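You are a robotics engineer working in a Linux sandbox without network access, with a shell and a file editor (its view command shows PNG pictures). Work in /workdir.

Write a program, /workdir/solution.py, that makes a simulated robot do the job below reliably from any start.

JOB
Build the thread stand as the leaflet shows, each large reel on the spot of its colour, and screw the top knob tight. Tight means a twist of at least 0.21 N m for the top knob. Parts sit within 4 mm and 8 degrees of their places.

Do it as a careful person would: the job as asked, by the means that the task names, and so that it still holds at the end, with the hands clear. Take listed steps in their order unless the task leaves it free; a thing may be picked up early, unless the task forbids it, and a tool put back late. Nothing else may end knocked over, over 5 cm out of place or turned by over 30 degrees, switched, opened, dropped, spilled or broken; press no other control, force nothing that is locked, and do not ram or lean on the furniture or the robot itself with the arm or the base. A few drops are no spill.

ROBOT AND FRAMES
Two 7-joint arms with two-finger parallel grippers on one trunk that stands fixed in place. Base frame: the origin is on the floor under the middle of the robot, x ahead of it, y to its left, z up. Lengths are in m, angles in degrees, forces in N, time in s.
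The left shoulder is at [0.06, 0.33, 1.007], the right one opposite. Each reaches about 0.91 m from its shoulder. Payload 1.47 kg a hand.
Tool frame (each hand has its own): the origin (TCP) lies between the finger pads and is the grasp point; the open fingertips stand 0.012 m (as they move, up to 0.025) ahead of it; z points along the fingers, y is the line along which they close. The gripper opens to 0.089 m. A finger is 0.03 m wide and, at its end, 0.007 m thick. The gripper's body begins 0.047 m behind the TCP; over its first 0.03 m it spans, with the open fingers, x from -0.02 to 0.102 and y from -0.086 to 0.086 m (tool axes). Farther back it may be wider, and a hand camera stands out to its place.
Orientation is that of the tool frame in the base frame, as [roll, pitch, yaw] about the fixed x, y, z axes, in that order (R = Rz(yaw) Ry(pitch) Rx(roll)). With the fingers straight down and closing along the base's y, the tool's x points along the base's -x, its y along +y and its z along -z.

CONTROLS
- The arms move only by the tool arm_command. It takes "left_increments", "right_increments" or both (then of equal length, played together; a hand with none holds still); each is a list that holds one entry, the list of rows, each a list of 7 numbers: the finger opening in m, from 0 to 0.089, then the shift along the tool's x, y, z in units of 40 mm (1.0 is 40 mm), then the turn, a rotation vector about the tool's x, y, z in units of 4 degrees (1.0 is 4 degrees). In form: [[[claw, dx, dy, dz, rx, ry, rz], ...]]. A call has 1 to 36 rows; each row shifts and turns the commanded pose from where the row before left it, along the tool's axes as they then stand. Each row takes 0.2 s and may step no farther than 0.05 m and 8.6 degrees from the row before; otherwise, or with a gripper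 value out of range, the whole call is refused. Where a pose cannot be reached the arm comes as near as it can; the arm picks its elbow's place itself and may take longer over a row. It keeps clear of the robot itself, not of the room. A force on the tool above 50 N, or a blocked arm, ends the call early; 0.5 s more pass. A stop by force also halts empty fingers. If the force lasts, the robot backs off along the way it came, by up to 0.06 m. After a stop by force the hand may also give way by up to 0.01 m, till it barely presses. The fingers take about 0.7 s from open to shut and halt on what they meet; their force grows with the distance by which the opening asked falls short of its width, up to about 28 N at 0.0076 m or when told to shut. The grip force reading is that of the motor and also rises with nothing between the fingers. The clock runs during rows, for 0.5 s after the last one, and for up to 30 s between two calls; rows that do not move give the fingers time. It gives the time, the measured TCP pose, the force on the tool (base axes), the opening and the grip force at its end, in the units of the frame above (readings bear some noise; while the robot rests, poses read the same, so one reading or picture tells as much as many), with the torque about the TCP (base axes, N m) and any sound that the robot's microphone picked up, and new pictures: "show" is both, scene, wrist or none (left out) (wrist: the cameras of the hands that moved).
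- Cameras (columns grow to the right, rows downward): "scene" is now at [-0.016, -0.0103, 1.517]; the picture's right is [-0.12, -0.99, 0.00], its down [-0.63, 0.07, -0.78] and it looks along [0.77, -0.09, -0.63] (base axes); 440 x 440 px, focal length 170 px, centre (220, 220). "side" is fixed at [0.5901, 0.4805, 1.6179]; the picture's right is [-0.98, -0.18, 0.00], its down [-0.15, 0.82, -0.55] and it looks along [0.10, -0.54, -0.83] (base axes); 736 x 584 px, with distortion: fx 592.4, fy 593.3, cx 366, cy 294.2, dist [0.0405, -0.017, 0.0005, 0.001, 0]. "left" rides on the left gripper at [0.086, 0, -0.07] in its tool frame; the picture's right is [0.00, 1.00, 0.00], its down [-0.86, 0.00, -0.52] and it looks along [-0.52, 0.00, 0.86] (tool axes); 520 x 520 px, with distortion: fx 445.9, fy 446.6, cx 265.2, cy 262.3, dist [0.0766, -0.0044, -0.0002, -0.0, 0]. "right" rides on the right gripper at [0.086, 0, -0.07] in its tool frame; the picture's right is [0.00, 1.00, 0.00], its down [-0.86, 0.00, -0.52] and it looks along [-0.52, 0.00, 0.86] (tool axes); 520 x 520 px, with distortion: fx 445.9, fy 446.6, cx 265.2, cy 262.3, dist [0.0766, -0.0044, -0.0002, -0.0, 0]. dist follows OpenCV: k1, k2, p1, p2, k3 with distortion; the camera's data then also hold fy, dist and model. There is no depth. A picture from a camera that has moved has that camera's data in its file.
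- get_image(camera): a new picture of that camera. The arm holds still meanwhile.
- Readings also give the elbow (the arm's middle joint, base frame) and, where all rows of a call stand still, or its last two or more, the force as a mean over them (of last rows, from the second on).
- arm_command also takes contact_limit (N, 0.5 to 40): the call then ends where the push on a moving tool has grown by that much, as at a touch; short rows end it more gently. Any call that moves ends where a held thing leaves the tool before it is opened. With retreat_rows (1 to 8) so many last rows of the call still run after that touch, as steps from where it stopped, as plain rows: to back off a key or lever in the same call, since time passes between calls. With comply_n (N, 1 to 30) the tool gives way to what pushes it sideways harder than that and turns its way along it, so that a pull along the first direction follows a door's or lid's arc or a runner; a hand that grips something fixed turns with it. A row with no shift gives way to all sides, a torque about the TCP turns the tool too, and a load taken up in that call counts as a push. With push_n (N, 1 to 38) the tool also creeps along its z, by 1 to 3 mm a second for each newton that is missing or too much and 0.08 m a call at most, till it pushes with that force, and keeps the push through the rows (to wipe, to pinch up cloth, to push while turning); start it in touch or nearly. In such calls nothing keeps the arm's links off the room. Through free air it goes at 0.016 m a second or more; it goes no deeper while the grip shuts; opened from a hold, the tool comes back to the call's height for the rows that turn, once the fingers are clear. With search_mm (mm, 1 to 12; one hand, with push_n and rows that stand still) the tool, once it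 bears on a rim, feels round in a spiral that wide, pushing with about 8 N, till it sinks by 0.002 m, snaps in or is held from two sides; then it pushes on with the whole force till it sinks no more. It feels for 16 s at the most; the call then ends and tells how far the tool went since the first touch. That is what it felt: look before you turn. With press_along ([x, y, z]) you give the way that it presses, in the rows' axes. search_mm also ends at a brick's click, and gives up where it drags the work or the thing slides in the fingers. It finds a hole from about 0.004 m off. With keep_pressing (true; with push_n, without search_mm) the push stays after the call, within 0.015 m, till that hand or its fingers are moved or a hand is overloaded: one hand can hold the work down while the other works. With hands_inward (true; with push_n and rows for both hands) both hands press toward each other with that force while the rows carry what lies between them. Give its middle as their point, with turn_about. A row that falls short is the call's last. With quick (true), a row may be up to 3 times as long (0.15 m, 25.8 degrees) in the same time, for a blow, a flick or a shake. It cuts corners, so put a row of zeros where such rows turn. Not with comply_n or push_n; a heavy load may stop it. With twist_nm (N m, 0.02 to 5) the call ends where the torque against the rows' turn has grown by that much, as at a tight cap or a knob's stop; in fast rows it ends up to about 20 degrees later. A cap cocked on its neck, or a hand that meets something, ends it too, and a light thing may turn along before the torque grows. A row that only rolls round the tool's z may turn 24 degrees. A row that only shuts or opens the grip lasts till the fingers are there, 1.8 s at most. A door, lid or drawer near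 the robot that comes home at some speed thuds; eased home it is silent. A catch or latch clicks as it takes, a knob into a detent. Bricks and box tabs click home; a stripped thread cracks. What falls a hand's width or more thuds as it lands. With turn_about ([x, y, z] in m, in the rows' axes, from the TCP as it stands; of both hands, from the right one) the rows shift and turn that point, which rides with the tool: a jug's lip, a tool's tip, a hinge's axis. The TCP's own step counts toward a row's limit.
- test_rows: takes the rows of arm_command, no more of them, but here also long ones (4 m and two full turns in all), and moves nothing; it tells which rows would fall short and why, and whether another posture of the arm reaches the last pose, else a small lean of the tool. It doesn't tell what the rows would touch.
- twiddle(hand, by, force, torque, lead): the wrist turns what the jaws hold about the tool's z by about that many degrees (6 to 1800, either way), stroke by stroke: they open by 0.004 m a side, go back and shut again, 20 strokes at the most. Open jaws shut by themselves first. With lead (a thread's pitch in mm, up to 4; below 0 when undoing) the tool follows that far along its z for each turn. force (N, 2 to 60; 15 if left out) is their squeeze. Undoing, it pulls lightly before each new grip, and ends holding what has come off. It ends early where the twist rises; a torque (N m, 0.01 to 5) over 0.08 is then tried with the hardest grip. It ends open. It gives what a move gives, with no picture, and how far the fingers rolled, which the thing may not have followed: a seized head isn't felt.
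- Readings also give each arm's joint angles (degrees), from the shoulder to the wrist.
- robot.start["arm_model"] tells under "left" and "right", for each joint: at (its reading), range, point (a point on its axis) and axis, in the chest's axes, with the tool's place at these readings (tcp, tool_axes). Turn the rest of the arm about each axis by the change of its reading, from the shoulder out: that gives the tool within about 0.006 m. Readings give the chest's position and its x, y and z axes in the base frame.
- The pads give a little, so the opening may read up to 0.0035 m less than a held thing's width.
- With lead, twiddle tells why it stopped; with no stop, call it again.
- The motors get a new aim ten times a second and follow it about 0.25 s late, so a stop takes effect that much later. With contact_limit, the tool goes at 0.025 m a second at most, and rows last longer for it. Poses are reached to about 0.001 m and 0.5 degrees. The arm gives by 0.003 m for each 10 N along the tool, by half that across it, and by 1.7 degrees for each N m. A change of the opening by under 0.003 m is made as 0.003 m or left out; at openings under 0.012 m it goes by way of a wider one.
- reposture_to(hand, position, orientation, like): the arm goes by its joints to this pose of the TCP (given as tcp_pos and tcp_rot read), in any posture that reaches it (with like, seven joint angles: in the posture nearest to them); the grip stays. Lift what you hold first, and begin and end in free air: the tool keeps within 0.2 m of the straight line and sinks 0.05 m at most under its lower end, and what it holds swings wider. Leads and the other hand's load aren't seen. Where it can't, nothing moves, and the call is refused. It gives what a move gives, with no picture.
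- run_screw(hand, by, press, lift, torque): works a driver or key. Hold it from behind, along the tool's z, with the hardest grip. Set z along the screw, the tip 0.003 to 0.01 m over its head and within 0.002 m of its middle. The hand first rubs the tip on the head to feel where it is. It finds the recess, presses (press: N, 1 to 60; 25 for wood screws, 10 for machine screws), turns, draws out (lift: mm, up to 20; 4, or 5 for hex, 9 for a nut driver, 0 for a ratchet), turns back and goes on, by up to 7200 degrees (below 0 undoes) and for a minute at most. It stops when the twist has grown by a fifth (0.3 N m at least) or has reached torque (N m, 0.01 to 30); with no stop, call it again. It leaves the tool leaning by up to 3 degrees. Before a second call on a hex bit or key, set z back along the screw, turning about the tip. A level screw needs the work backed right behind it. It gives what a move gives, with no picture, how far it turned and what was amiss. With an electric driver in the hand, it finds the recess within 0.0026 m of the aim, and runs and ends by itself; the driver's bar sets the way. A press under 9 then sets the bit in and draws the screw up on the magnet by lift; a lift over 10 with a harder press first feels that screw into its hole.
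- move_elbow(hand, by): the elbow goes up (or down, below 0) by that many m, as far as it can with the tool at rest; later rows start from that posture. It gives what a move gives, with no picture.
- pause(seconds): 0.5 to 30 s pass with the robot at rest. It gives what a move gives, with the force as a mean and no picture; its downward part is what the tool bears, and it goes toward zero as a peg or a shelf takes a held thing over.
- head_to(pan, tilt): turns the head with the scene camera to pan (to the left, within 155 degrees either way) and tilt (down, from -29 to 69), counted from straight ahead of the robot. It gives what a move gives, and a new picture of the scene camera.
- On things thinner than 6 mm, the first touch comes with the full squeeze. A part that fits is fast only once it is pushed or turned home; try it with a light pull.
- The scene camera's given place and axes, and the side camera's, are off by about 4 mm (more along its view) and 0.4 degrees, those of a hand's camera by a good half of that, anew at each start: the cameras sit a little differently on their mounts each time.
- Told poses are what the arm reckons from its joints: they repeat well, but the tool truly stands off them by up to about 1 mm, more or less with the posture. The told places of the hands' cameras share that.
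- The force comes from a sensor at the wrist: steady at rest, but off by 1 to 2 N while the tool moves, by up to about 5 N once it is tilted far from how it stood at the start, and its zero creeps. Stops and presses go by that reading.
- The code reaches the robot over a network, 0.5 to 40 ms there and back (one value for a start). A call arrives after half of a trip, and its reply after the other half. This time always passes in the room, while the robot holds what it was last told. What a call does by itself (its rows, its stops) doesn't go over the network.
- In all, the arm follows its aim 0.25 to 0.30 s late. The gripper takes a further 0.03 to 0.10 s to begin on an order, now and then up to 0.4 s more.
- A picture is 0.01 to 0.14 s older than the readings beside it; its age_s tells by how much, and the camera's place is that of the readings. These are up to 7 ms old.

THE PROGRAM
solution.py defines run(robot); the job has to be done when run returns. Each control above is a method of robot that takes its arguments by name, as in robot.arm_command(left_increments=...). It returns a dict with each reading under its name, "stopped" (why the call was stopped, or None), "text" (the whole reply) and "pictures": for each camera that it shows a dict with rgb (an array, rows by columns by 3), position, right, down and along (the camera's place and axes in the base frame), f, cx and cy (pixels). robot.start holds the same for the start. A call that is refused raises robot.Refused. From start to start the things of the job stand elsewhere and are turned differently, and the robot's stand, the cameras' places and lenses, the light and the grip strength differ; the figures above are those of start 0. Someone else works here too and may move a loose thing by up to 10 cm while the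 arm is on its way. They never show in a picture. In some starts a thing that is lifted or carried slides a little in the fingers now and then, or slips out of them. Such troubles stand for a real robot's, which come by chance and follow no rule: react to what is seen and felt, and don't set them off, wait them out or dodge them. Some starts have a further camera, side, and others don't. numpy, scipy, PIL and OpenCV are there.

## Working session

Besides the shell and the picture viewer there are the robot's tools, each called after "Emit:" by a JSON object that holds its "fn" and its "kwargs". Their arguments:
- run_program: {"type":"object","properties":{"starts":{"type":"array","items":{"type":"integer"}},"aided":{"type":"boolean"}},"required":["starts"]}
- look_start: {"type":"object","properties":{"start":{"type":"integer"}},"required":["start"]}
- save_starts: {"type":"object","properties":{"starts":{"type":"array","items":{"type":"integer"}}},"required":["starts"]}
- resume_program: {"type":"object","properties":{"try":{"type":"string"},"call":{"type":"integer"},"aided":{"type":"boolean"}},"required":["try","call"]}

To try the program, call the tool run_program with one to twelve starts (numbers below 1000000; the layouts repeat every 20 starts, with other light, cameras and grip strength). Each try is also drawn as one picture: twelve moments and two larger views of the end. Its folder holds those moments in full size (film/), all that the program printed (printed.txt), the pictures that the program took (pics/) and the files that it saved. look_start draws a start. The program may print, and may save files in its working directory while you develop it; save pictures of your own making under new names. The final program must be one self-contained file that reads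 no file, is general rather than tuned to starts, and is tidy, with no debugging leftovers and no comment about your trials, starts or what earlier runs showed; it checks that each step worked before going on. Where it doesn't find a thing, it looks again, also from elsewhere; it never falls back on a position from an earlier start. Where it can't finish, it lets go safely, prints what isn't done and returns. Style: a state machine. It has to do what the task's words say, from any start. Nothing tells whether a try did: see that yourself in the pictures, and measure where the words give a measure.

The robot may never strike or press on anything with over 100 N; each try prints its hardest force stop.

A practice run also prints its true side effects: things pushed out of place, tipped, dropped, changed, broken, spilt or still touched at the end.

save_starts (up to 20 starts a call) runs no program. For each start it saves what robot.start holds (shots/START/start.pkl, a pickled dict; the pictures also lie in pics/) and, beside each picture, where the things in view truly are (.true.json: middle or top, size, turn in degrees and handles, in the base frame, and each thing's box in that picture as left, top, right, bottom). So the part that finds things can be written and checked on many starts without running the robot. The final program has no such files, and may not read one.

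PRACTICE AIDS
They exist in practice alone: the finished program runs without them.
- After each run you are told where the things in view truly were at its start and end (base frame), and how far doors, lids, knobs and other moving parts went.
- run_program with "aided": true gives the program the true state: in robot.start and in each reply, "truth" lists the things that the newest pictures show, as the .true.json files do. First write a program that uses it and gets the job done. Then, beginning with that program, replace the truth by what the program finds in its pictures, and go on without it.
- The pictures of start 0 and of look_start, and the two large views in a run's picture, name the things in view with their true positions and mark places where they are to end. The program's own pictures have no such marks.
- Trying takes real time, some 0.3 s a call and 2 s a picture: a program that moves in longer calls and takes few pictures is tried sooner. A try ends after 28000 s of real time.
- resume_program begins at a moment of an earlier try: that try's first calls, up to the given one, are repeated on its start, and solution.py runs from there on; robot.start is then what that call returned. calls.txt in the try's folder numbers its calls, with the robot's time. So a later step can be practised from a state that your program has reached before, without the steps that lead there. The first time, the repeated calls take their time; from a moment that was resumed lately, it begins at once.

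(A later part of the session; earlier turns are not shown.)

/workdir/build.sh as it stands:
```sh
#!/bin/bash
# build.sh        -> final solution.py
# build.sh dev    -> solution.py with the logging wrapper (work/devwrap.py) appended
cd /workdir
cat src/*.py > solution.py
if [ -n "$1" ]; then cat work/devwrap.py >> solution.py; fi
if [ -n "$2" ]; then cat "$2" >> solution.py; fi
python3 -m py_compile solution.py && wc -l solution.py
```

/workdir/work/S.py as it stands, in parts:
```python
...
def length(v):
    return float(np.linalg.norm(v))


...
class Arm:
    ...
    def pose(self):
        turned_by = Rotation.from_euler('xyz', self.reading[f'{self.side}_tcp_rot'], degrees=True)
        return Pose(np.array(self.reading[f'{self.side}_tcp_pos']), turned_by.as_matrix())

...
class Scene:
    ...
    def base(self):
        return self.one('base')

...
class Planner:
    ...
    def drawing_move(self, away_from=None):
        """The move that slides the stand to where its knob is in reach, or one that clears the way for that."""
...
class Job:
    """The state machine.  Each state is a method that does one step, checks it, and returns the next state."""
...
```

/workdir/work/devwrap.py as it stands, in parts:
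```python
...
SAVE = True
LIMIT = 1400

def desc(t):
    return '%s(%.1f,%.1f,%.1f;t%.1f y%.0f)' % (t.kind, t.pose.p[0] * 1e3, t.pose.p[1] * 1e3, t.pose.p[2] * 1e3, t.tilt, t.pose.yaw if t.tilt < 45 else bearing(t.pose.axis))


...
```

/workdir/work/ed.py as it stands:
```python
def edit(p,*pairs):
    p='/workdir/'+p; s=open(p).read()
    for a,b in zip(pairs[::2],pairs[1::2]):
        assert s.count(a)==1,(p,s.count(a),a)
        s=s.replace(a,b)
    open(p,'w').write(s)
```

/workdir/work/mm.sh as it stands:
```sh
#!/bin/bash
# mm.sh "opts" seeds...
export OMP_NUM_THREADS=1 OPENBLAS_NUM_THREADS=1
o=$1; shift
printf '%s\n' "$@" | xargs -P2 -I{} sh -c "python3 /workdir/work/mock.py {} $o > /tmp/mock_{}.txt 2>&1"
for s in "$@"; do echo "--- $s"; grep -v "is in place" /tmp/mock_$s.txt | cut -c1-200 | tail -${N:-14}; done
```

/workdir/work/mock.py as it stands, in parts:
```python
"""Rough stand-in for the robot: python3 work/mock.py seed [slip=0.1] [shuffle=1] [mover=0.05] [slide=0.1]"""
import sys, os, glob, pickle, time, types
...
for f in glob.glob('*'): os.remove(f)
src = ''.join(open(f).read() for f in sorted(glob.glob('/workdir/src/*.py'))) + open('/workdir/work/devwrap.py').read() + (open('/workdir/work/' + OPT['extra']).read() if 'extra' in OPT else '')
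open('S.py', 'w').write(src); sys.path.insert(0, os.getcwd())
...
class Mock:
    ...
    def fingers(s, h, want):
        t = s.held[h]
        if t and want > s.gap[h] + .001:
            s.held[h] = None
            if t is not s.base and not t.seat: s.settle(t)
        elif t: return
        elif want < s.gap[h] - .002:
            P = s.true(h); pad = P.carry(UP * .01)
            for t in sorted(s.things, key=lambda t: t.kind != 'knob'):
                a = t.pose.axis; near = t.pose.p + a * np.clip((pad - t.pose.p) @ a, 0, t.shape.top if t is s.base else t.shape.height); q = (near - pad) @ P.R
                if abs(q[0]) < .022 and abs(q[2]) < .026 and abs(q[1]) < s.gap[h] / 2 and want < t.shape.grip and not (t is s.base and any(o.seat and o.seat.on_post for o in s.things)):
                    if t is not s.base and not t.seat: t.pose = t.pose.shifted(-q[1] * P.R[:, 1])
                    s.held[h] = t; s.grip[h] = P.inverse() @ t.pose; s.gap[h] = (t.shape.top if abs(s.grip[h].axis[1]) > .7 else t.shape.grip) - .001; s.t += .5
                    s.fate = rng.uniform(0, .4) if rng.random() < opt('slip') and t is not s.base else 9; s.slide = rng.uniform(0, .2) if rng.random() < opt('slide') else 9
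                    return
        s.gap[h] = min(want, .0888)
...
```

```bash
cd /workdir && python3 - <<'EOF'
import sys; sys.path.insert(0,'/workdir/work')
from ed import edit
edit('work/mock.py', "sorted(s.things, key=lambda t: t.kind != 'knob'):\n                a = t.pose.axis", "sorted(s.things, key=lambda t: -t.pose.p[2]):\n                a = t.pose.axis")
edit('work/devwrap.py', "LIMIT = 1400", "LIMIT = 1600")
EOF
cat work/x_drop.py > work/x_draw.py; cat >> work/x_draw.py <<'EOF'


# dev only: draw the stand at other stages too
_choose = Job.choose


def choose(self):
    if not hasattr(self, 'draw_at'):
        rng = np.random.default_rng(int(abs(self.robot.start['left_tcp_pos'][2]) * 1e4) + int(abs(self.robot.start['right_tcp_pos'][0]) * 1e7))
        self.draw_at = [int(n) for n in rng.choice([5, 6, 7, 9, 11, 12], 2, replace=False)]
    nxt = _choose(self)
    n = len(self.scene.stand) - 1
    if n in self.draw_at and self.move and self.move.goal.seat:
        self.draw_at.remove(n)
        here = self.scene.base.pose.p[:2]
        self.planner.frees = lambda thing, place: length(place - here) > 0.08
        move = self.planner.drawing_move(away_from=self.scene.base)
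        del self.planner.frees
        if move and move.thing in self.scene.stand:
            print('DRAW', desc(move.thing), desc(move.goal))
            self.move = move
    return nxt


Job.choose = choose
EOF
N=12 timeout 560 work/mm.sh "extra=x_draw.py" 5 6; for s in 5 6; do tail -1 /tmp/mock_$s.txt | cut -c1-200; done
```

```text
--- 5
DRAW base(661.3,-66.7,748.7;t0.0 y-0) base(661.3,103.3,748.7;t0.0 y-0)
DROP column(711.5,9.5,956.8;t0.0 y37)
MOCK t290 dropped column(755.5,34.9,763.7;t90.0 y-13)
Setback: the column slipped out of the right hand
DROP tier(658.8,65.8,956.3;t0.0 y0)
MOCK t431 dropped tier(703.3,-34.4,748.7;t0.0 y0)
Setback: the tier slipped out of the right hand
DRAW cushion(658.2,155.3,885.5;t0.0 y45) cushion(663.2,70.3,885.5;t0.0 y45)
The top knob is tight.
The stand is built; its knob takes 0.33 N m.
END t695 calls 514
RESULT seed 5 OK wall 135
--- 6
DRAW base(660.9,-67.7,748.8;t0.0 y0) base(660.9,112.3,748.8;t0.0 y0)
DROP column(711.1,16.9,957.3;t0.0 y37)
MOCK t288 dropped column(715.6,-0.2,763.7;t90.0 y-49)
Setback: the column slipped out of the right hand
DROP tier(674.4,41.1,957.5;t0.0 y0)
MOCK t424 dropped tier(712.9,-66.2,748.7;t0.0 y0)
Setback: the tier slipped out of the right hand
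DRAW cushion(660.3,114.4,885.7;t0.0 y45) cushion(660.3,-120.6,885.7;t0.0 y45)
The top knob is tight.
The stand is built; its knob takes 0.33 N m.
END t714 calls 534
RESULT seed 6 OK wall 161
RESULT seed 5 OK wall 135
RESULT seed 6 OK wall 161
```

```bash
cd /workdir && ./build.sh dev work/x_draw.py && cp -r src work/src_013
```

```text
2182 solution.py
```

Emit:
{"fn": "run_program", "kwargs": {"starts": [124,125,126,127,128,129,130,131,132,133,134,135]}}

```text
start 124: the program ran to its end; ended at 757 s after 423 calls; force stops 0; side effects: none; picture: runs/013_start124/film.png
truly, at the start (base frame, m): red cotton reel middle [0.625, 0.205, 0.774], turned -90.0 degrees; yellow cotton reel middle [0.71, 0.13, 0.774], turned -90.0 degrees; green cotton reel middle [0.625, 0.13, 0.774], turned -90.0 degrees; blue cotton reel middle [0.71, 0.28, 0.774], turned -90.0 degrees; black cotton reel middle [0.71, 0.205, 0.774], turned -90.0 degrees; turned column middle [0.765, -0.37, 0.786], turned -90.0 degrees; upper tier middle [0.73, -0.255, 0.772], turned -90.0 degrees; small cream reel middle [0.605, -0.205, 0.766], turned -90.0 degrees; small cream reel middle [0.605, -0.265, 0.766], turned -90.0 degrees; small cream reel middle [0.605, -0.325, 0.766], turned -90.0 degrees; small cream reel middle [0.605, -0.385, 0.766], turned -90.0 degrees; red pincushion middle [0.685, -0.385, 0.767], turned -90.0 degrees; top knob middle [0.625, 0.28, 0.76], turned -90.0 degrees
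truly, at the end (base frame, m): red cotton reel middle [0.59, 0.107, 0.798], turned -113.0 degrees; yellow cotton reel middle [0.641, 0.034, 0.798], turned -99.0 degrees; green cotton reel middle [0.726, 0.059, 0.798], turned -91.0 degrees; blue cotton reel middle [0.728, 0.149, 0.798], turned -136.0 degrees; black cotton reel middle [0.644, 0.177, 0.798], turned -100.0 degrees; turned column middle [0.665, 0.106, 0.81], turned -64.0 degrees; upper tier middle [0.666, 0.106, 0.871], turned -91.0 degrees; small cream reel middle [0.712, 0.105, 0.881], turned -60.0 degrees; small cream reel middle [0.667, 0.152, 0.881], turned -105.0 degrees; small cream reel middle [0.665, 0.059, 0.881], turned -60.0 degrees; small cream reel middle [0.619, 0.107, 0.881], turned -75.0 degrees; red pincushion middle [0.666, 0.106, 0.904], turned -46.0 degrees; top knob middle [0.665, 0.105, 0.933], turned -119.0 degrees
The yellow reel is in place.
The green reel is in place.
The black reel is in place.
DROP red(585.8,64.2,794.8;t35.1 y-12)
Setback: the red slipped out of the right hand
The red reel is in place.
The blue reel is in place.
DROP column(821.5,-276.0,793.4;t29.1 y9)
Setback: the right arm cannot go that way
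The column is in place.
DRAW column(670.8,-71.4,772.6;t0.0 y15) column(665.8,113.6,772.6;t0.0 y15)
DROP tier(695.8,-65.3,795.1;t0.2 y-0)
Setback: the tier slipped out of the right hand
The upper tier is in place.
The small reel 1 is in place.
The small reel 2 is in place.
The small reel 4 is in place.
The small reel 3 is in place.
The pincushion is in place.
The top knob is tight.
The stand is built; its knob takes 0.37 N m.
END t757 calls 423

start 125: the program ran to its end; ended at 1059 s after 537 calls; force stops 0; side effects: none; picture: runs/013_start125/film.png
truly, at the start (base frame, m): red cotton reel middle [0.625, 0.205, 0.774], turned -90.0 degrees; yellow cotton reel middle [0.71, 0.13, 0.774], turned -90.0 degrees; green cotton reel middle [0.625, 0.13, 0.774], turned -90.0 degrees; blue cotton reel middle [0.71, 0.28, 0.774], turned -90.0 degrees; black cotton reel middle [0.71, 0.205, 0.774], turned -90.0 degrees; turned column middle [0.765, -0.37, 0.786], turned -90.0 degrees; upper tier middle [0.73, -0.255, 0.772], turned -90.0 degrees; small cream reel middle [0.605, -0.205, 0.766], turned -90.0 degrees; small cream reel middle [0.605, -0.265, 0.766], turned -90.0 degrees; small cream reel middle [0.605, -0.325, 0.766], turned -90.0 degrees; small cream reel middle [0.605, -0.385, 0.766], turned -90.0 degrees; red pincushion middle [0.685, -0.385, 0.767], turned -90.0 degrees; top knob middle [0.625, 0.28, 0.76], turned -90.0 degrees
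truly, at the end (base frame, m): red cotton reel middle [0.595, -0.217, 0.798], turned -105.0 degrees; yellow cotton reel middle [0.647, -0.289, 0.798], turned -104.0 degrees; green cotton reel middle [0.732, -0.261, 0.798], turned -74.0 degrees; blue cotton reel middle [0.732, -0.173, 0.798], turned -134.0 degrees; black cotton reel middle [0.648, -0.144, 0.798], turned -84.0 degrees; turned column middle [0.67, -0.217, 0.81], turned -60.0 degrees; upper tier middle [0.671, -0.217, 0.871], turned -90.0 degrees; small cream reel middle [0.671, -0.265, 0.881], turned -101.0 degrees; small cream reel middle [0.718, -0.219, 0.881], turned -63.0 degrees; small cream reel middle [0.672, -0.171, 0.881], turned -89.0 degrees; small cream reel middle [0.624, -0.218, 0.881], turned -74.0 degrees; red pincushion middle [0.672, -0.525, 0.767], turned 172.0 degrees; top knob middle [0.624, 0.28, 0.76], turned -90.0 degrees
The yellow reel is in place.
The green reel is in place.
DROP black(665.4,53.1,793.6;t0.1 y-11)
Setback: the black slipped out of the left hand
The black reel is in place.
The red reel is in place.
The blue reel is in place.
The column is in place.
The upper tier is in place.
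DROP small(663.1,-135.8,914.6;t0.4 y0)
Setback: the small slipped out of the right hand
The small reel 1 is in place.
The small reel 4 is in place.
DRAW tier(672.8,-68.9,847.0;t0.0 y0) tier(662.8,-153.9,847.0;t0.0 y0)
The small reel 2 is in place.
The small reel 3 is in place.
DRAW tier(666.4,-141.7,847.9;t0.0 y-1) tier(671.4,-221.7,847.9;t0.0 y-1)
DROP cushion(678.4,-299.9,956.6;t0.4 y15)
Setback: the cushion slipped out of the right hand
Not found: cushion
Not done: pincushion, top knob
END t1058 calls 537

start 126: the program ran to its end; ended at 1101 s after 574 calls; force stops 0; side effects: none; picture: runs/013_start126/film.png
truly, at the start (base frame, m): red cotton reel middle [0.625, 0.205, 0.774], turned -90.0 degrees; yellow cotton reel middle [0.71, 0.13, 0.774], turned -90.0 degrees; green cotton reel middle [0.625, 0.13, 0.774], turned -90.0 degrees; blue cotton reel middle [0.71, 0.28, 0.774], turned -90.0 degrees; black cotton reel middle [0.71, 0.205, 0.774], turned -90.0 degrees; turned column middle [0.765, -0.37, 0.786], turned -90.0 degrees; upper tier middle [0.73, -0.255, 0.772], turned -90.0 degrees; small cream reel middle [0.605, -0.205, 0.766], turned -90.0 degrees; small cream reel middle [0.605, -0.265, 0.766], turned -90.0 degrees; small cream reel middle [0.605, -0.325, 0.766], turned -90.0 degrees; small cream reel middle [0.605, -0.385, 0.766], turned -90.0 degrees; red pincushion middle [0.685, -0.385, 0.767], turned -90.0 degrees; top knob middle [0.625, 0.28, 0.76], turned -90.0 degrees
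truly, at the end (base frame, m): red cotton reel middle [0.587, -0.032, 0.798], turned 11.0 degrees; yellow cotton reel middle [0.621, -0.115, 0.798], turned -121.0 degrees; green cotton reel middle [0.71, -0.108, 0.798], turned -103.0 degrees; blue cotton reel middle [0.73, -0.02, 0.798], turned -148.0 degrees; black cotton reel middle [0.654, 0.026, 0.798], turned -111.0 degrees; turned column middle [0.66, -0.051, 0.81], turned -37.0 degrees; upper tier middle [0.661, -0.051, 0.871], turned -103.0 degrees; small cream reel middle [0.706, -0.062, 0.881], turned -97.0 degrees; small cream reel middle [0.671, -0.004, 0.881], turned -118.0 degrees; small cream reel middle [0.65, -0.096, 0.881], turned -59.0 degrees; small cream reel middle [0.616, -0.039, 0.881], turned -90.0 degrees; red pincushion middle [0.66, -0.05, 0.904], turned -61.0 degrees; top knob middle [0.727, -0.736, 0.752], turned -96.0 degrees
DROP yellow(609.7,-23.9,830.1;t0.4 y-9)
Setback: the yellow slipped out of the right hand
The yellow reel is in place.
The green reel is in place.
The black reel is in place.
Setback: the red slipped out of the right hand
The red reel is in place.
The blue reel is in place.
DRAW base(668.6,-73.5,747.5;t0.0 y0) base(668.6,116.5,747.5;t0.0 y0)
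The column is in place.
DRAW column(667.3,117.7,771.5;t0.0 y45) column(657.3,-57.3,771.5;t0.0 y45)
The upper tier is in place.
DROP small(676.3,-103.2,913.8;t0.2 y-10)
Setback: the small slipped out of the right hand
The small reel 1 is in place.
The small reel 2 is in place.
The small reel 4 is in place.
The small reel 3 is in place.
The pincushion is in place.
DROP knob(653.3,-63.9,955.3;t0.2 y-1)
Setback: the knob slipped out of the right hand
Not found: knob
Not done: top knob
END t1101 calls 574

start 127: the program ran to its end; ended at 1017 s after 537 calls; force stops 0; side effects: thread knob on the floor; picture: runs/013_start127/film.png
truly, at the start (base frame, m): red cotton reel middle [0.625, 0.205, 0.774], turned -90.0 degrees; yellow cotton reel middle [0.71, 0.13, 0.774], turned -90.0 degrees; green cotton reel middle [0.625, 0.13, 0.774], turned -90.0 degrees; blue cotton reel middle [0.71, 0.28, 0.774], turned -90.0 degrees; black cotton reel middle [0.71, 0.205, 0.774], turned -90.0 degrees; turned column middle [0.765, -0.37, 0.786], turned -90.0 degrees; upper tier middle [0.73, -0.255, 0.772], turned -90.0 degrees; small cream reel middle [0.605, -0.205, 0.766], turned -90.0 degrees; small cream reel middle [0.605, -0.265, 0.766], turned -90.0 degrees; small cream reel middle [0.605, -0.325, 0.766], turned -90.0 degrees; small cream reel middle [0.605, -0.385, 0.766], turned -90.0 degrees; red pincushion middle [0.685, -0.385, 0.767], turned -90.0 degrees; top knob middle [0.625, 0.28, 0.76], turned -90.0 degrees
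truly, at the end (base frame, m): red cotton reel middle [0.575, 0.048, 0.798], turned -106.0 degrees; yellow cotton reel middle [0.627, -0.026, 0.798], turned -99.0 degrees; green cotton reel middle [0.712, -0.001, 0.798], turned -91.0 degrees; blue cotton reel middle [0.714, 0.089, 0.798], turned -164.0 degrees; black cotton reel middle [0.629, 0.118, 0.798], turned -98.0 degrees; turned column middle [0.651, 0.047, 0.81], turned -53.0 degrees; upper tier middle [0.651, 0.046, 0.871], turned -90.0 degrees; small cream reel middle [0.698, 0.045, 0.881], turned -94.0 degrees; small cream reel middle [0.651, 0.092, 0.881], turned -102.0 degrees; small cream reel middle [0.651, -0.001, 0.881], turned -46.0 degrees; small cream reel middle [0.604, 0.046, 0.881], turned -76.0 degrees; red pincushion middle [0.651, 0.045, 0.904], turned -45.0 degrees; top knob middle [0.155, 0.2, 0.011], turned -169.0 degrees
The yellow reel is in place.
The green reel is in place.
The black reel is in place.
The red reel is in place.
DROP blue(726.1,109.8,793.3;t34.9 y-27)
Setback: the blue slipped out of the left hand
The blue reel is in place.
The column is in place.
DRAW column(670.5,-70.5,772.0;t0.0 y30) column(665.5,124.5,772.0;t0.0 y30)
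The upper tier is in place.
DRAW tier(664.5,117.6,847.1;t0.0 y-1) tier(649.5,37.6,847.1;t0.0 y-1)
DROP small(691.7,-60.6,915.8;t0.3 y9)
Setback: the small slipped out of the left hand
The small reel 1 is in place.
The small reel 2 is in place.
The small reel 4 is in place.
The small reel 3 is in place.
The pincushion is in place.
DROP knob(620.6,110.7,957.0;t0.2 y-22)
Setback: the knob slipped out of the left hand
Not found: knob
Not done: top knob
END t1017 calls 537

start 128: the program ran to its end; ended at 878 s after 512 calls; force stops 0; side effects: none; picture: runs/013_start128/film.png
truly, at the start (base frame, m): red cotton reel middle [0.625, 0.205, 0.774], turned -90.0 degrees; yellow cotton reel middle [0.71, 0.13, 0.774], turned -90.0 degrees; green cotton reel middle [0.625, 0.13, 0.774], turned -90.0 degrees; blue cotton reel middle [0.71, 0.28, 0.774], turned -90.0 degrees; black cotton reel middle [0.71, 0.205, 0.774], turned -90.0 degrees; turned column middle [0.765, -0.37, 0.786], turned -90.0 degrees; upper tier middle [0.73, -0.255, 0.772], turned -90.0 degrees; small cream reel middle [0.605, -0.205, 0.766], turned -90.0 degrees; small cream reel middle [0.605, -0.265, 0.766], turned -90.0 degrees; small cream reel middle [0.605, -0.325, 0.766], turned -90.0 degrees; small cream reel middle [0.605, -0.385, 0.766], turned -90.0 degrees; red pincushion middle [0.685, -0.385, 0.767], turned -90.0 degrees; top knob middle [0.625, 0.28, 0.76], turned -90.0 degrees
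truly, at the end (base frame, m): red cotton reel middle [0.59, -0.221, 0.798], turned -104.0 degrees; yellow cotton reel middle [0.645, -0.292, 0.798], turned -96.0 degrees; green cotton reel middle [0.728, -0.264, 0.798], turned -89.0 degrees; blue cotton reel middle [0.726, -0.174, 0.798], turned -150.0 degrees; black cotton reel middle [0.642, -0.148, 0.798], turned -97.0 degrees; turned column middle [0.666, -0.22, 0.81], turned -59.0 degrees; upper tier middle [0.666, -0.22, 0.871], turned -89.0 degrees; small cream reel middle [0.666, -0.267, 0.881], turned -127.0 degrees; small cream reel middle [0.713, -0.221, 0.881], turned -82.0 degrees; small cream reel middle [0.666, -0.173, 0.881], turned -89.0 degrees; small cream reel middle [0.619, -0.22, 0.881], turned -74.0 degrees; red pincushion middle [0.666, -0.22, 0.904], turned -60.0 degrees; top knob middle [0.666, -0.22, 0.933], turned -123.0 degrees
The yellow reel is in place.
The green reel is in place.
The black reel is in place.
The red reel is in place.
DROP blue(745.2,27.7,793.7;t0.3 y-37)
Setback: the blue slipped out of the left hand
The blue reel is in place.
The column is in place.
The upper tier is in place.
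DROP small(686.5,-110.7,915.4;t0.4 y0)
Setback: the small slipped out of the right hand
The small reel 1 is in place.
The small reel 4 is in place.
DRAW tier(673.6,-69.8,847.4;t0.0 y0) tier(663.6,-149.8,847.4;t0.0 y0)
The small reel 2 is in place.
The small reel 3 is in place.
DRAW tier(666.5,-141.7,847.6;t0.0 y0) tier(666.5,-226.7,847.6;t0.0 y0)
The pincushion is in place.
DROP knob(588.6,-101.5,812.6;t0.2 y-38)
Setback: the knob slipped out of the right hand
The top knob is tight.
The stand is built; its knob takes 0.44 N m.
END t878 calls 512

start 129: the program ran to its end; ended at 954 s after 524 calls; force stops 0; side effects: none; picture: runs/013_start129/film.png
truly, at the start (base frame, m): red cotton reel middle [0.625, 0.205, 0.774], turned -90.0 degrees; yellow cotton reel middle [0.71, 0.13, 0.774], turned -90.0 degrees; green cotton reel middle [0.625, 0.13, 0.774], turned -90.0 degrees; blue cotton reel middle [0.71, 0.28, 0.774], turned -90.0 degrees; black cotton reel middle [0.71, 0.205, 0.774], turned -90.0 degrees; turned column middle [0.765, -0.37, 0.786], turned -90.0 degrees; upper tier middle [0.73, -0.255, 0.772], turned -90.0 degrees; small cream reel middle [0.605, -0.205, 0.766], turned -90.0 degrees; small cream reel middle [0.605, -0.265, 0.766], turned -90.0 degrees; small cream reel middle [0.605, -0.325, 0.766], turned -90.0 degrees; small cream reel middle [0.605, -0.385, 0.766], turned -90.0 degrees; red pincushion middle [0.685, -0.385, 0.767], turned -90.0 degrees; top knob middle [0.625, 0.28, 0.76], turned -90.0 degrees
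truly, at the end (base frame, m): red cotton reel middle [0.589, 0.118, 0.798], turned -109.0 degrees; yellow cotton reel middle [0.637, 0.044, 0.798], turned -102.0 degrees; green cotton reel middle [0.724, 0.065, 0.798], turned -94.0 degrees; blue cotton reel middle [0.731, 0.153, 0.798], turned -142.0 degrees; black cotton reel middle [0.648, 0.188, 0.798], turned -101.0 degrees; turned column middle [0.665, 0.115, 0.81], turned -54.0 degrees; upper tier middle [0.666, 0.114, 0.871], turned -95.0 degrees; small cream reel middle [0.671, 0.161, 0.881], turned -55.0 degrees; small cream reel middle [0.711, 0.11, 0.881], turned -52.0 degrees; small cream reel middle [0.661, 0.068, 0.881], turned -47.0 degrees; small cream reel middle [0.619, 0.118, 0.881], turned -74.0 degrees; red pincushion middle [0.666, 0.114, 0.904], turned -45.0 degrees; top knob middle [0.665, 0.114, 0.933], turned -41.0 degrees
The yellow reel is in place.
The green reel is in place.
The black reel is in place.
The red reel is in place.
DROP blue(726.2,76.4,792.5;t35.4 y-32)
Setback: the blue slipped out of the left hand
The blue reel is in place.
The column is in place.
DRAW column(677.8,-74.3,771.7;t0.0 y29) column(667.8,120.7,771.7;t0.0 y29)
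The upper tier is in place.
DROP small(708.3,41.1,913.4;t0.1 y12)
Setback: the small slipped out of the left hand
Setback: the small cannot be brought over its place
The small reel 1 is in place.
The small reel 2 is in place.
The small reel 4 is in place.
The small reel 3 is in place.
The pincushion is in place.
DROP knob(662.6,132.3,957.2;t0.2 y14)
Setback: the knob slipped out of the left hand
The top knob is tight.
The stand is built; its knob takes 0.27 N m.
END t954 calls 524

start 130: the program ran to its end; ended at 885 s after 490 calls; force stops 0; side effects: none; picture: runs/013_start130/film.png
truly, at the start (base frame, m): red cotton reel middle [0.625, 0.205, 0.774], turned -90.0 degrees; yellow cotton reel middle [0.71, 0.13, 0.774], turned -90.0 degrees; green cotton reel middle [0.625, 0.13, 0.774], turned -90.0 degrees; blue cotton reel middle [0.71, 0.28, 0.774], turned -90.0 degrees; black cotton reel middle [0.71, 0.205, 0.774], turned -90.0 degrees; turned column middle [0.765, -0.37, 0.786], turned -90.0 degrees; upper tier middle [0.73, -0.255, 0.772], turned -90.0 degrees; small cream reel middle [0.605, -0.205, 0.766], turned -90.0 degrees; small cream reel middle [0.605, -0.265, 0.766], turned -90.0 degrees; small cream reel middle [0.605, -0.325, 0.766], turned -90.0 degrees; small cream reel middle [0.605, -0.385, 0.766], turned -90.0 degrees; red pincushion middle [0.685, -0.385, 0.767], turned -90.0 degrees; top knob middle [0.625, 0.28, 0.76], turned -90.0 degrees; blue felt board middle [0.74, -0.05, 0.744], turned -90.0 degrees; thread stand base middle [0.8, -0.05, 0.842], turned -90.0 degrees
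truly, at the end (base frame, m): red cotton reel middle [0.586, 0.106, 0.798], turned -106.0 degrees; yellow cotton reel middle [0.638, 0.033, 0.798], turned -98.0 degrees; green cotton reel middle [0.724, 0.059, 0.798], turned -91.0 degrees; blue cotton reel middle [0.724, 0.149, 0.798], turned -137.0 degrees; black cotton reel middle [0.638, 0.177, 0.798], turned -97.0 degrees; turned column middle [0.662, 0.106, 0.81], turned -61.0 degrees; upper tier middle [0.662, 0.105, 0.871], turned -93.0 degrees; small cream reel middle [0.709, 0.103, 0.881], turned -70.0 degrees; small cream reel middle [0.664, 0.151, 0.881], turned -105.0 degrees; small cream reel middle [0.66, 0.057, 0.881], turned -70.0 degrees; small cream reel middle [0.616, 0.107, 0.881], turned -76.0 degrees; red pincushion middle [0.662, 0.105, 0.904], turned -44.0 degrees; top knob middle [0.662, 0.105, 0.933], turned 122.0 degrees
The yellow reel is in place.
The green reel is in place.
DROP black(659.6,36.8,832.0;t0.3 y-12)
Setback: the black slipped out of the left hand
The black reel is in place.
The red reel is in place.
The blue reel is in place.
The column is in place.
The upper tier is in place.
DRAW tier(673.1,-68.7,846.5;t0.0 y0) tier(663.1,111.3,846.5;t0.0 y0)
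DROP small(651.6,-109.1,788.7;t14.5 y10)
Setback: the left arm cannot go that way
The small reel 1 is in place.
The small reel 2 is in place.
The small reel 4 is in place.
The small reel 3 is in place.
The pincushion is in place.
DROP knob(645.0,183.6,956.2;t0.2 y-8)
Setback: the knob slipped out of the left hand
The top knob is tight.
The stand is built; its knob takes 0.36 N m.
END t885 calls 490

start 131: the program ran to its end; ended at 877 s after 502 calls; force stops 0; side effects: none; picture: runs/013_start131/film.png
truly, at the start (base frame, m): red cotton reel middle [0.625, 0.205, 0.774], turned -90.0 degrees; yellow cotton reel middle [0.71, 0.13, 0.774], turned -90.0 degrees; green cotton reel middle [0.625, 0.13, 0.774], turned -90.0 degrees; blue cotton reel middle [0.71, 0.28, 0.774], turned -90.0 degrees; black cotton reel middle [0.71, 0.205, 0.774], turned -90.0 degrees; turned column middle [0.765, -0.37, 0.786], turned -90.0 degrees; upper tier middle [0.73, -0.255, 0.772], turned -90.0 degrees; small cream reel middle [0.605, -0.205, 0.766], turned -90.0 degrees; small cream reel middle [0.605, -0.265, 0.766], turned -90.0 degrees; small cream reel middle [0.605, -0.325, 0.766], turned -90.0 degrees; small cream reel middle [0.605, -0.385, 0.766], turned -90.0 degrees; red pincushion middle [0.685, -0.385, 0.767], turned -90.0 degrees; top knob middle [0.625, 0.28, 0.76], turned -90.0 degrees
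truly, at the end (base frame, m): red cotton reel middle [0.596, -0.215, 0.798], turned -105.0 degrees; yellow cotton reel middle [0.645, -0.287, 0.798], turned -104.0 degrees; green cotton reel middle [0.731, -0.261, 0.798], turned -90.0 degrees; blue cotton reel middle [0.733, -0.172, 0.798], turned -136.0 degrees; black cotton reel middle [0.649, -0.144, 0.798], turned -104.0 degrees; turned column middle [0.671, -0.216, 0.81], turned -61.0 degrees; upper tier middle [0.671, -0.216, 0.871], turned -93.0 degrees; small cream reel middle [0.718, -0.219, 0.881], turned -146.0 degrees; small cream reel middle [0.669, -0.263, 0.881], turned -20.0 degrees; small cream reel middle [0.675, -0.17, 0.881], turned -91.0 degrees; small cream reel middle [0.625, -0.214, 0.881], turned -76.0 degrees; red pincushion middle [0.671, -0.217, 0.904], turned -45.0 degrees; top knob middle [0.671, -0.216, 0.933], turned -145.0 degrees
The yellow reel is in place.
The green reel is in place.
The black reel is in place.
The red reel is in place.
DROP blue(725.9,54.7,795.1;t0.4 y-46)
Setback: the blue slipped out of the left hand
The blue reel is in place.
The column is in place.
DROP tier(704.6,-173.3,956.4;t0.3 y-0)
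Setback: the tier slipped out of the right hand
The upper tier is in place.
DROP small(655.7,-138.4,914.5;t0.3 y0)
Setback: the small slipped out of the right hand
The small reel 1 is in place.
The small reel 4 is in place.
DRAW tier(670.0,-58.7,847.6;t0.0 y1) tier(665.0,-138.7,847.6;t0.0 y1)
The small reel 2 is in place.
The small reel 3 is in place.
The pincushion is in place.
DRAW cushion(668.1,-133.0,885.6;t0.0 y45) cushion(668.1,-223.0,885.6;t0.0 y45)
The top knob is tight.
The stand is built; its knob takes 0.43 N m.
END t877 calls 502

start 132: the program ran to its end; ended at 966 s after 501 calls; force stops 0; side effects: none; picture: runs/013_start132/film.png
truly, at the start (base frame, m): red cotton reel middle [0.625, 0.205, 0.774], turned -90.0 degrees; yellow cotton reel middle [0.71, 0.13, 0.774], turned -90.0 degrees; green cotton reel middle [0.625, 0.13, 0.774], turned -90.0 degrees; blue cotton reel middle [0.71, 0.28, 0.774], turned -90.0 degrees; black cotton reel middle [0.71, 0.205, 0.774], turned -90.0 degrees; turned column middle [0.765, -0.37, 0.786], turned -90.0 degrees; upper tier middle [0.73, -0.255, 0.772], turned -90.0 degrees; small cream reel middle [0.605, -0.205, 0.766], turned -90.0 degrees; small cream reel middle [0.605, -0.265, 0.766], turned -90.0 degrees; small cream reel middle [0.605, -0.325, 0.766], turned -90.0 degrees; small cream reel middle [0.605, -0.385, 0.766], turned -90.0 degrees; red pincushion middle [0.685, -0.385, 0.767], turned -90.0 degrees; top knob middle [0.625, 0.28, 0.76], turned -90.0 degrees
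truly, at the end (base frame, m): red cotton reel middle [0.589, 0.118, 0.798], turned -105.0 degrees; yellow cotton reel middle [0.641, 0.046, 0.798], turned -102.0 degrees; green cotton reel middle [0.726, 0.074, 0.798], turned -90.0 degrees; blue cotton reel middle [0.726, 0.163, 0.798], turned -174.0 degrees; black cotton reel middle [0.641, 0.191, 0.798], turned -99.0 degrees; turned column middle [0.665, 0.117, 0.81], turned 37.0 degrees; upper tier middle [0.665, 0.117, 0.871], turned -94.0 degrees; small cream reel middle [0.712, 0.115, 0.881], turned -64.0 degrees; small cream reel middle [0.668, 0.163, 0.881], turned -108.0 degrees; small cream reel middle [0.662, 0.072, 0.881], turned -60.0 degrees; small cream reel middle [0.619, 0.122, 0.881], turned -90.0 degrees; red pincushion middle [0.665, 0.118, 0.904], turned -47.0 degrees; top knob middle [0.665, 0.117, 0.933], turned -106.0 degrees
The yellow reel is in place.
The green reel is in place.
The black reel is in place.
The red reel is in place.
DROP blue(730.3,97.7,792.8;t31.9 y-40)
Setback: the left arm cannot go that way
The blue reel is in place.
DRAW base(675.0,-73.6,747.4;t0.0 y-0) base(665.0,116.4,747.4;t0.0 y-0)
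DROP column(738.8,-125.6,796.0;t34.7 y26)
Setback: the column slipped out of the right hand
The column is in place.
The upper tier is in place.
The small reel 1 is in place.
The small reel 2 is in place.
The small reel 4 is in place.
The small reel 3 is in place.
DROP cushion(683.1,-68.9,789.9;t34.9 y29)
Setback: the cushion slipped out of the right hand
The pincushion is in place.
The top knob is tight.
The stand is built; its knob takes 0.47 N m.
END t966 calls 501

start 133: the program ran to its end; ended at 1166 s after 530 calls; force stops 0; side effects: none; picture: runs/013_start133/film.png
truly, at the start (base frame, m): red cotton reel middle [0.625, 0.205, 0.774], turned -90.0 degrees; yellow cotton reel middle [0.71, 0.13, 0.774], turned -90.0 degrees; green cotton reel middle [0.625, 0.13, 0.774], turned -90.0 degrees; blue cotton reel middle [0.71, 0.28, 0.774], turned -90.0 degrees; black cotton reel middle [0.71, 0.205, 0.774], turned -90.0 degrees; turned column middle [0.765, -0.37, 0.786], turned -90.0 degrees; upper tier middle [0.73, -0.255, 0.772], turned -90.0 degrees; small cream reel middle [0.605, -0.205, 0.766], turned -90.0 degrees; small cream reel middle [0.605, -0.265, 0.766], turned -90.0 degrees; small cream reel middle [0.605, -0.325, 0.766], turned -90.0 degrees; small cream reel middle [0.605, -0.385, 0.766], turned -90.0 degrees; red pincushion middle [0.685, -0.385, 0.767], turned -90.0 degrees; top knob middle [0.625, 0.28, 0.76], turned -90.0 degrees
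truly, at the end (base frame, m): red cotton reel middle [0.59, 0.112, 0.798], turned -105.0 degrees; yellow cotton reel middle [0.642, 0.04, 0.798], turned -112.0 degrees; green cotton reel middle [0.726, 0.067, 0.798], turned -89.0 degrees; blue cotton reel middle [0.726, 0.157, 0.798], turned -158.0 degrees; black cotton reel middle [0.641, 0.185, 0.798], turned -96.0 degrees; turned column middle [0.666, 0.112, 0.81], turned 44.0 degrees; upper tier middle [0.666, 0.111, 0.871], turned -90.0 degrees; small cream reel middle [0.714, 0.111, 0.881], turned -60.0 degrees; small cream reel middle [0.691, 0.131, 0.877], turned -127.0 degrees; small cream reel middle [0.667, 0.064, 0.881], turned -45.0 degrees; small cream reel middle [0.62, 0.111, 0.881], turned -75.0 degrees; red pincushion middle [0.684, -0.383, 0.767], turned -90.0 degrees; top knob middle [0.624, 0.283, 0.76], turned -90.0 degrees
DROP yellow(632.7,-94.0,832.0;t0.0 y-13)
Setback: the yellow slipped out of the right hand
The yellow reel is in place.
The green reel is in place.
The black reel is in place.
The red reel is in place.
The blue reel is in place.
DRAW base(671.6,-74.4,747.8;t0.0 y-0) base(666.6,110.6,747.8;t0.0 y-0)
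DROP column(702.8,-55.5,796.0;t35.2 y32)
Setback: the column slipped out of the right hand
The column is in place.
The upper tier is in place.
The small reel 1 is in place.
The small reel 4 is in place.
The small reel 3 is in place.
No way to go on was found.
Not done: small reel 2, pincushion, top knob
END t1166 calls 530

start 134: the program ran to its end; ended at 1326 s after 716 calls; force stops 0; side effects: none; picture: runs/013_start134/film.png
truly, at the start (base frame, m): red cotton reel middle [0.625, 0.205, 0.774], turned -90.0 degrees; yellow cotton reel middle [0.71, 0.13, 0.774], turned -90.0 degrees; green cotton reel middle [0.625, 0.13, 0.774], turned -90.0 degrees; blue cotton reel middle [0.71, 0.28, 0.774], turned -90.0 degrees; black cotton reel middle [0.71, 0.205, 0.774], turned -90.0 degrees; turned column middle [0.765, -0.37, 0.786], turned -90.0 degrees; upper tier middle [0.73, -0.255, 0.772], turned -90.0 degrees; small cream reel middle [0.605, -0.205, 0.766], turned -90.0 degrees; small cream reel middle [0.605, -0.265, 0.766], turned -90.0 degrees; small cream reel middle [0.605, -0.325, 0.766], turned -90.0 degrees; small cream reel middle [0.605, -0.385, 0.766], turned -90.0 degrees; red pincushion middle [0.685, -0.385, 0.767], turned -90.0 degrees; top knob middle [0.625, 0.28, 0.76], turned -90.0 degrees; blue felt board middle [0.74, -0.05, 0.744], turned -90.0 degrees; thread stand base middle [0.8, -0.05, 0.842], turned -90.0 degrees
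truly, at the end (base frame, m): red cotton reel middle [0.59, 0.108, 0.798], turned -107.0 degrees; yellow cotton reel middle [0.641, 0.036, 0.798], turned -98.0 degrees; green cotton reel middle [0.725, 0.062, 0.798], turned -23.0 degrees; blue cotton reel middle [0.727, 0.151, 0.798], turned -151.0 degrees; black cotton reel middle [0.642, 0.179, 0.798], turned -106.0 degrees; turned column middle [0.665, 0.106, 0.81], turned -62.0 degrees; upper tier middle [0.665, 0.107, 0.871], turned -91.0 degrees; small cream reel middle [0.712, 0.105, 0.881], turned -55.0 degrees; small cream reel middle [0.666, 0.154, 0.881], turned -106.0 degrees; small cream reel middle [0.665, 0.06, 0.881], turned -46.0 degrees; small cream reel middle [0.619, 0.108, 0.881], turned -75.0 degrees; red pincushion middle [0.665, 0.106, 0.904], turned -48.0 degrees; top knob middle [0.665, 0.107, 0.933], turned -24.0 degrees
The yellow reel is in place.
DROP green(705.6,34.7,848.1;t0.2 y-0)
Setback: the green slipped out of the right hand
The green reel is in place.
The black reel is in place.
The red reel is in place.
The blue reel is in place.
DROP column(830.8,-294.3,792.4;t27.6 y9)
Setback: the right arm cannot go that way
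The column is in place.
The upper tier is in place.
DRAW tier(675.3,-76.0,847.1;t0.0 y-0) tier(665.3,114.0,847.1;t0.0 y-0)
The small reel 1 is in place.
The small reel 2 is in place.
The small reel 4 is in place.
The small reel 3 is in place.
DROP cushion(692.6,-196.7,790.6;t34.6 y18)
Setback: the cushion slipped out of the right hand
The pincushion is in place.
Setback: the knob slipped out of the left hand
Setback: the knob slipped out of the left hand
The top knob is tight.
The stand is built; its knob takes 0.35 N m.
END t1326 calls 716

start 135: the program ran to its end; ended at 814 s after 478 calls; force stops 0; side effects: none; picture: runs/013_start135/film.png
truly, at the start (base frame, m): red cotton reel middle [0.625, 0.205, 0.774], turned -90.0 degrees; yellow cotton reel middle [0.71, 0.13, 0.774], turned -90.0 degrees; green cotton reel middle [0.625, 0.13, 0.774], turned -90.0 degrees; blue cotton reel middle [0.71, 0.28, 0.774], turned -90.0 degrees; black cotton reel middle [0.71, 0.205, 0.774], turned -90.0 degrees; turned column middle [0.765, -0.37, 0.786], turned -90.0 degrees; upper tier middle [0.73, -0.255, 0.772], turned -90.0 degrees; small cream reel middle [0.605, -0.205, 0.766], turned -90.0 degrees; small cream reel middle [0.605, -0.265, 0.766], turned -90.0 degrees; small cream reel middle [0.605, -0.325, 0.766], turned -90.0 degrees; small cream reel middle [0.605, -0.385, 0.766], turned -90.0 degrees; red pincushion middle [0.685, -0.385, 0.767], turned -90.0 degrees; top knob middle [0.625, 0.28, 0.76], turned -90.0 degrees; blue felt board middle [0.74, -0.05, 0.744], turned -90.0 degrees
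truly, at the end (base frame, m): red cotton reel middle [0.585, 0.102, 0.798], turned -105.0 degrees; yellow cotton reel middle [0.638, 0.029, 0.798], turned -99.0 degrees; green cotton reel middle [0.723, 0.055, 0.798], turned 38.0 degrees; blue cotton reel middle [0.724, 0.145, 0.798], turned -136.0 degrees; black cotton reel middle [0.639, 0.174, 0.798], turned -99.0 degrees; turned column middle [0.661, 0.101, 0.81], turned -62.0 degrees; upper tier middle [0.661, 0.102, 0.871], turned -91.0 degrees; small cream reel middle [0.708, 0.1, 0.881], turned -55.0 degrees; small cream reel middle [0.662, 0.149, 0.881], turned -113.0 degrees; small cream reel middle [0.661, 0.054, 0.881], turned -60.0 degrees; small cream reel middle [0.615, 0.103, 0.881], turned -75.0 degrees; red pincushion middle [0.662, 0.102, 0.904], turned 12.0 degrees; top knob middle [0.661, 0.102, 0.933], turned -116.0 degrees
The yellow reel is in place.
DROP green(693.5,51.4,836.6;t0.4 y-0)
Setback: the green slipped out of the right hand
The green reel is in place.
The black reel is in place.
The red reel is in place.
The blue reel is in place.
The column is in place.
The upper tier is in place.
DRAW tier(672.1,-66.2,846.9;t0.0 y-1) tier(662.1,108.8,846.9;t0.0 y-1)
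Setback: there is no room to put down the small
DROP small(684.9,-121.1,792.9;t35.2 y21)
Setback: the small slipped out of the right hand
The small reel 1 is in place.
The small reel 2 is in place.
The small reel 4 is in place.
The small reel 3 is in place.
DROP cushion(654.3,-104.9,791.9;t35.0 y27)
Setback: the cushion slipped out of the right hand
The pincushion is in place.
The top knob is tight.
The stand is built; its knob takes 0.41 N m.
END t814 calls 478
```

```bash
cd /workdir; grep -E "^==|SETBACK" runs/013_start133/log.txt | grep -E "== (approach|rethink|survey|release|recover)|SETBACK" | cut -c1-170 | tail -42
```

```text
== survey t81 
== approach t88 left yellow(625.5,-99.3,771.8;t10.3 y6) pitch47 -> yellow reel yellow(648.6,-146.2,772.3;t0.0 y-0)
== release t138 left yellow(648.6,-145.4,770.5;t0.3 y-9) pitch47 -> yellow reel yellow(648.0,-145.5,772.3;t0.0 y-0)
== approach t141 right green(625.8,127.0,747.9;t0.2 y0) pitch47 -> green reel green(733.2,-118.6,771.7;t0.0 y-0)
== release t169 right green(733.5,-117.3,772.0;t0.5 y0) pitch47 -> green reel green(733.8,-117.3,771.7;t0.0 y-0)
== approach t172 left black(709.8,204.6,748.2;t0.2 y0) pitch47 -> black reel black(649.6,0.4,771.9;t0.0 y-0)
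== release t197 left black(647.8,-1.7,789.7;t0.4 y-15) pitch47 -> black reel black(647.8,-1.5,771.9;t0.0 y-0)
== approach t200 right red(624.7,204.8,747.8;t0.0 y0) pitch35 -> red reel red(596.0,-73.5,771.9;t0.0 y-0)
== release t230 right red(596.6,-73.1,770.6;t0.2 y-15) pitch35 -> red reel red(596.5,-72.9,771.9;t0.0 y-0)
== approach t233 left blue(710.2,279.1,747.4;t0.1 y-0) pitch35 -> blue reel blue(733.8,-28.3,771.5;t0.0 y-0)
== release t262 left blue(733.1,-29.3,772.1;t0.4 y-60) pitch35 -> blue reel blue(733.5,-30.0,771.5;t0.0 y-0)
== approach t264 left base(671.6,-74.4,747.8;t0.0 y-0) pitch47 ->  base(666.6,110.6,747.8;t0.0 y-0)
== approach t291 right column(765.2,-372.8,747.9;t0.0 y-0) pitch47 -> column column(666.0,110.9,771.8;t0.0 y-0)
   SETBACK the column slipped out of the right hand
== recover t319 right column(702.3,-55.6,830.7;t35.2 y32) pitch47 -> column column(666.0,110.9,771.8;t0.0 y-0)
== survey t322 
== approach t359 right column(786.7,-9.8,763.2;t90.5 y-149) pitch-33 ->  column(691.9,-40.9,747.8;t0.0 y0)
== release t387 right column(692.7,-41.2,747.7;t0.2 y-45) pitch-33 ->  column(691.9,-40.9,747.8;t0.0 y0)
== approach t390 left column(692.4,-40.4,747.5;t0.3 y-45) pitch47 -> column column(666.2,112.9,771.7;t0.0 y-1)
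== release t422 left column(666.0,110.7,773.7;t0.4 y-30) pitch47 -> column column(665.6,110.3,771.7;t0.0 y-0)
== approach t424 right tier(728.1,-256.4,749.1;t0.3 y-0) pitch47 -> upper tier tier(665.2,110.3,846.8;t0.0 y-0)
== release t459 right tier(666.0,110.2,847.7;t0.4 y-1) pitch47 -> upper tier tier(666.2,109.8,846.8;t0.0 y-0)
== approach t462 left small(604.2,-206.3,748.1;t0.1 y-0) pitch20 -> small reel 1 small(713.7,109.9,861.8;t0.0 y-0)
== release t493 left small(713.0,110.0,863.9;t0.7 y30) pitch20 -> small reel 1 small(712.5,110.9,861.8;t0.0 y0)
== approach t496 left small(602.9,-263.7,748.1;t0.1 y0) pitch35 -> small reel 2 small(665.7,157.7,861.9;t0.0 y-0)
== release t527 left small(666.7,157.6,880.8;t0.3 y-15) pitch35 -> small reel 2 small(665.8,157.3,861.9;t0.0 y-0)
== survey t529 
== approach t560 right small(602.9,-324.1,748.0;t0.1 y0) pitch35 -> small reel 4 small(664.9,63.2,861.9;t0.0 y-1)
== release t611 right small(666.9,63.3,862.5;t0.2 y45) pitch35 -> small reel 4 small(666.1,63.5,861.9;t0.0 y-0)
== approach t613 right small(602.8,-384.2,748.5;t0.0 y-0) pitch20 -> small reel 3 small(619.3,110.7,862.1;t0.0 y0)
== release t658 right small(620.0,109.5,862.2;t0.5 y15) pitch20 -> small reel 3 small(619.5,109.3,862.1;t0.0 y0)
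== rethink t660 
== survey t660 
== rethink t723 
== survey t723 
== survey t862 
== rethink t896 
== survey t896 
== rethink t957 
== survey t957 
== survey t1098 
== rethink t1132 
```

```bash
cd /workdir && for s in 129 134 135; do echo == $s; grep -B12 -A1 "SETBACK" runs/013_start$s/log.txt | grep -v "joints allow" | grep -B12 -E "SETBACK (the small cannot|there is no room)" | cut -c1-230; done; grep -E "== (approach|recover)|SETBACK" runs/013_start134/log.txt | tail -12 | cut -c1-170
```

```text
== 129
== recover t392 left small(708.3,41.1,949.1;t0.2 y12) pitch35 -> small reel 1 small(712.3,110.5,861.8;t0.0 y-4)
--
   #312 t471 cpu0.0 w3 arm_com r n2  -> p(640.5,-139.3,803.1) r(-179.7,42.0,-59.9) gap26.0 F(-0.5,0.0,0.1) T(0.00,-0.08,-0.04) J(15,55,-18,69,51,86,45) 
   #313 pic right cpu0.0
      fit small(631.2,-122.0,761.1;t0.4 y120) -> (681.3,-211.8,764.9;t1.2 y120) s0.47 n82 v0.40
      fit small(627.1,-113.5,757.1;t3.8 y120) -> (627.0,-113.5,757.2;t3.4 y120) s0.55 n106 v0.72
      fit small(632.9,-125.6,762.2;t1.1 y120) -> (633.1,-126.2,762.3;t1.2 y120) s0.50 n98 v0.78
      fit small(626.7,-113.1,756.7;t5.0 y120) -> (627.0,-113.5,757.1;t3.6 y120) s0.55 n107 v0.71
      fit small(634.4,-126.0,758.5;t16.6 y120) -> (634.8,-126.0,758.7;t15.7 y120) s0.39 n71 v0.81
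      fit small(632.1,-121.2,757.9;t23.9 y120) -> (632.9,-120.9,757.9;t24.1 y120) s0.35 n64 v0.78
      fit small(636.4,-129.9,764.5;t2.8 y120) -> (636.5,-130.3,764.6;t1.3 y120) s0.25 n80 v0.82
   #314 t474 cpu1.5 w8 arm_com r n3  -> p(645.0,-148.8,804.2) r(-179.6,45.6,-59.8) gap26.0 F(-0.4,-0.1,0.2) T(0.00,-0.07,-0.04) J(12,58,-16,64,52,90,45) 
   SETBACK the small cannot be brought over its place
== 134
== 135
   #68 t109 cpu0.0 w2 arm_com r n2  -> p(688.4,46.3,925.6) r(179.4,-46.9,45.3) gap0.0 F(-0.2,-0.2,-0.1) T(-0.02,0.00,0.01) J(6,36,27,101,0,2,-23) 
   SETBACK the green slipped out of the right hand
== recover t109 right green(693.8,51.2,872.3;t0.4 y-0) pitch47 -> green reel green(733.6,-111.1,771.9;t0.0 y-0)
--
   #256 pic right cpu0.0
      fit small(604.0,-264.6,748.1;t0.1 y0) -> (604.0,-264.9,748.1;t0.1 y0) s0.82 n125 v0.63
      fit small(644.9,-238.8,748.6;t0.1 y-0) -> (645.0,-239.3,748.6;t0.0 y0) s0.89 n204 v1.00
== grasp t362 right small(645.0,-239.3,748.6;t0.0 y0) pitch35 -> small reel 1 small(708.8,102.1,861.9;t0.0 y-0)
   #257 t363 cpu0.1 w2 arm_com r n2  -> p(639.5,-240.9,831.6) r(180.0,-35.1,15.0) gap40.0 F(-0.2,-0.2,0.1) T(0.02,0.00,0.02) J(-4,22,17,130,24,-7,-31) 
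   #258 t366 cpu0.0 w6 arm_com r n9 {'contact_limit': 4} -> p(640.4,-241.1,790.7) r(180.0,-35.1,15.0) gap40.0 F(0.1,-0.3,-0.4) T(0.03,-0.02,0.02) J(-7,30,19,129,22,-13,-31) 
   #259 t367 cpu0.0 w7 arm_com r n2  -> p(639.1,-240.8,789.9) r(180.0,-35.1,15.0) gap27.3 F(-0.2,0.3,0.7) T(-0.02,0.02,0.00) J(-7,30,20,129,22,-14,-31) 
== carry t367 right small(645.0,-239.2,748.6;t0.0 y0) pitch35 -> small reel 1 small(708.8,102.1,861.9;t0.0 y-0)
   SETBACK there is no room to put down the small
   SETBACK the knob slipped out of the left hand
== recover t653 left knob(639.5,211.9,949.5;t0.2 y-6) pitch0 -> top knob knob(666.2,107.3,921.6;t0.0 y-1)
== approach t677 left knob(592.3,365.2,748.7;t0.0 y0) pitch0 -> top knob knob(665.8,106.2,921.6;t0.0 y-1)
== approach t692 left knob(591.0,365.3,748.1;t3.3 y-47) pitch0 -> top knob knob(664.7,106.5,921.6;t0.0 y-1)
== approach t833 left knob(591.4,365.2,762.4;t179.1 y-132) pitch147 ->  knob(584.0,349.6,762.3;t90.0 y60)
== approach t882 left knob(591.1,366.2,770.8;t177.3 y-92) pitch147 ->  knob(583.3,368.2,762.3;t90.0 y-60)
   SETBACK the knob slipped out of the left hand
== recover t906 left knob(590.0,370.2,786.1;t141.1 y-42) pitch147 ->  knob(583.3,368.2,762.3;t90.0 y-60)
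== approach t916 left knob(589.3,369.5,765.9;t178.6 y35) pitch147 ->  knob(583.3,349.6,762.3;t90.0 y60)
== approach t959 left knob(587.1,349.5,757.9;t89.9 y60) pitch47 ->  knob(588.6,358.9,748.6;t0.0 y0)
== approach t1099 left knob(586.9,349.1,762.2;t90.0 y59) pitch47 ->  knob(588.4,357.9,748.6;t0.0 y0)
== approach t1131 left knob(588.7,357.1,748.2;t0.1 y-75) pitch0 -> top knob knob(664.8,106.3,921.3;t0.0 y-1)
```

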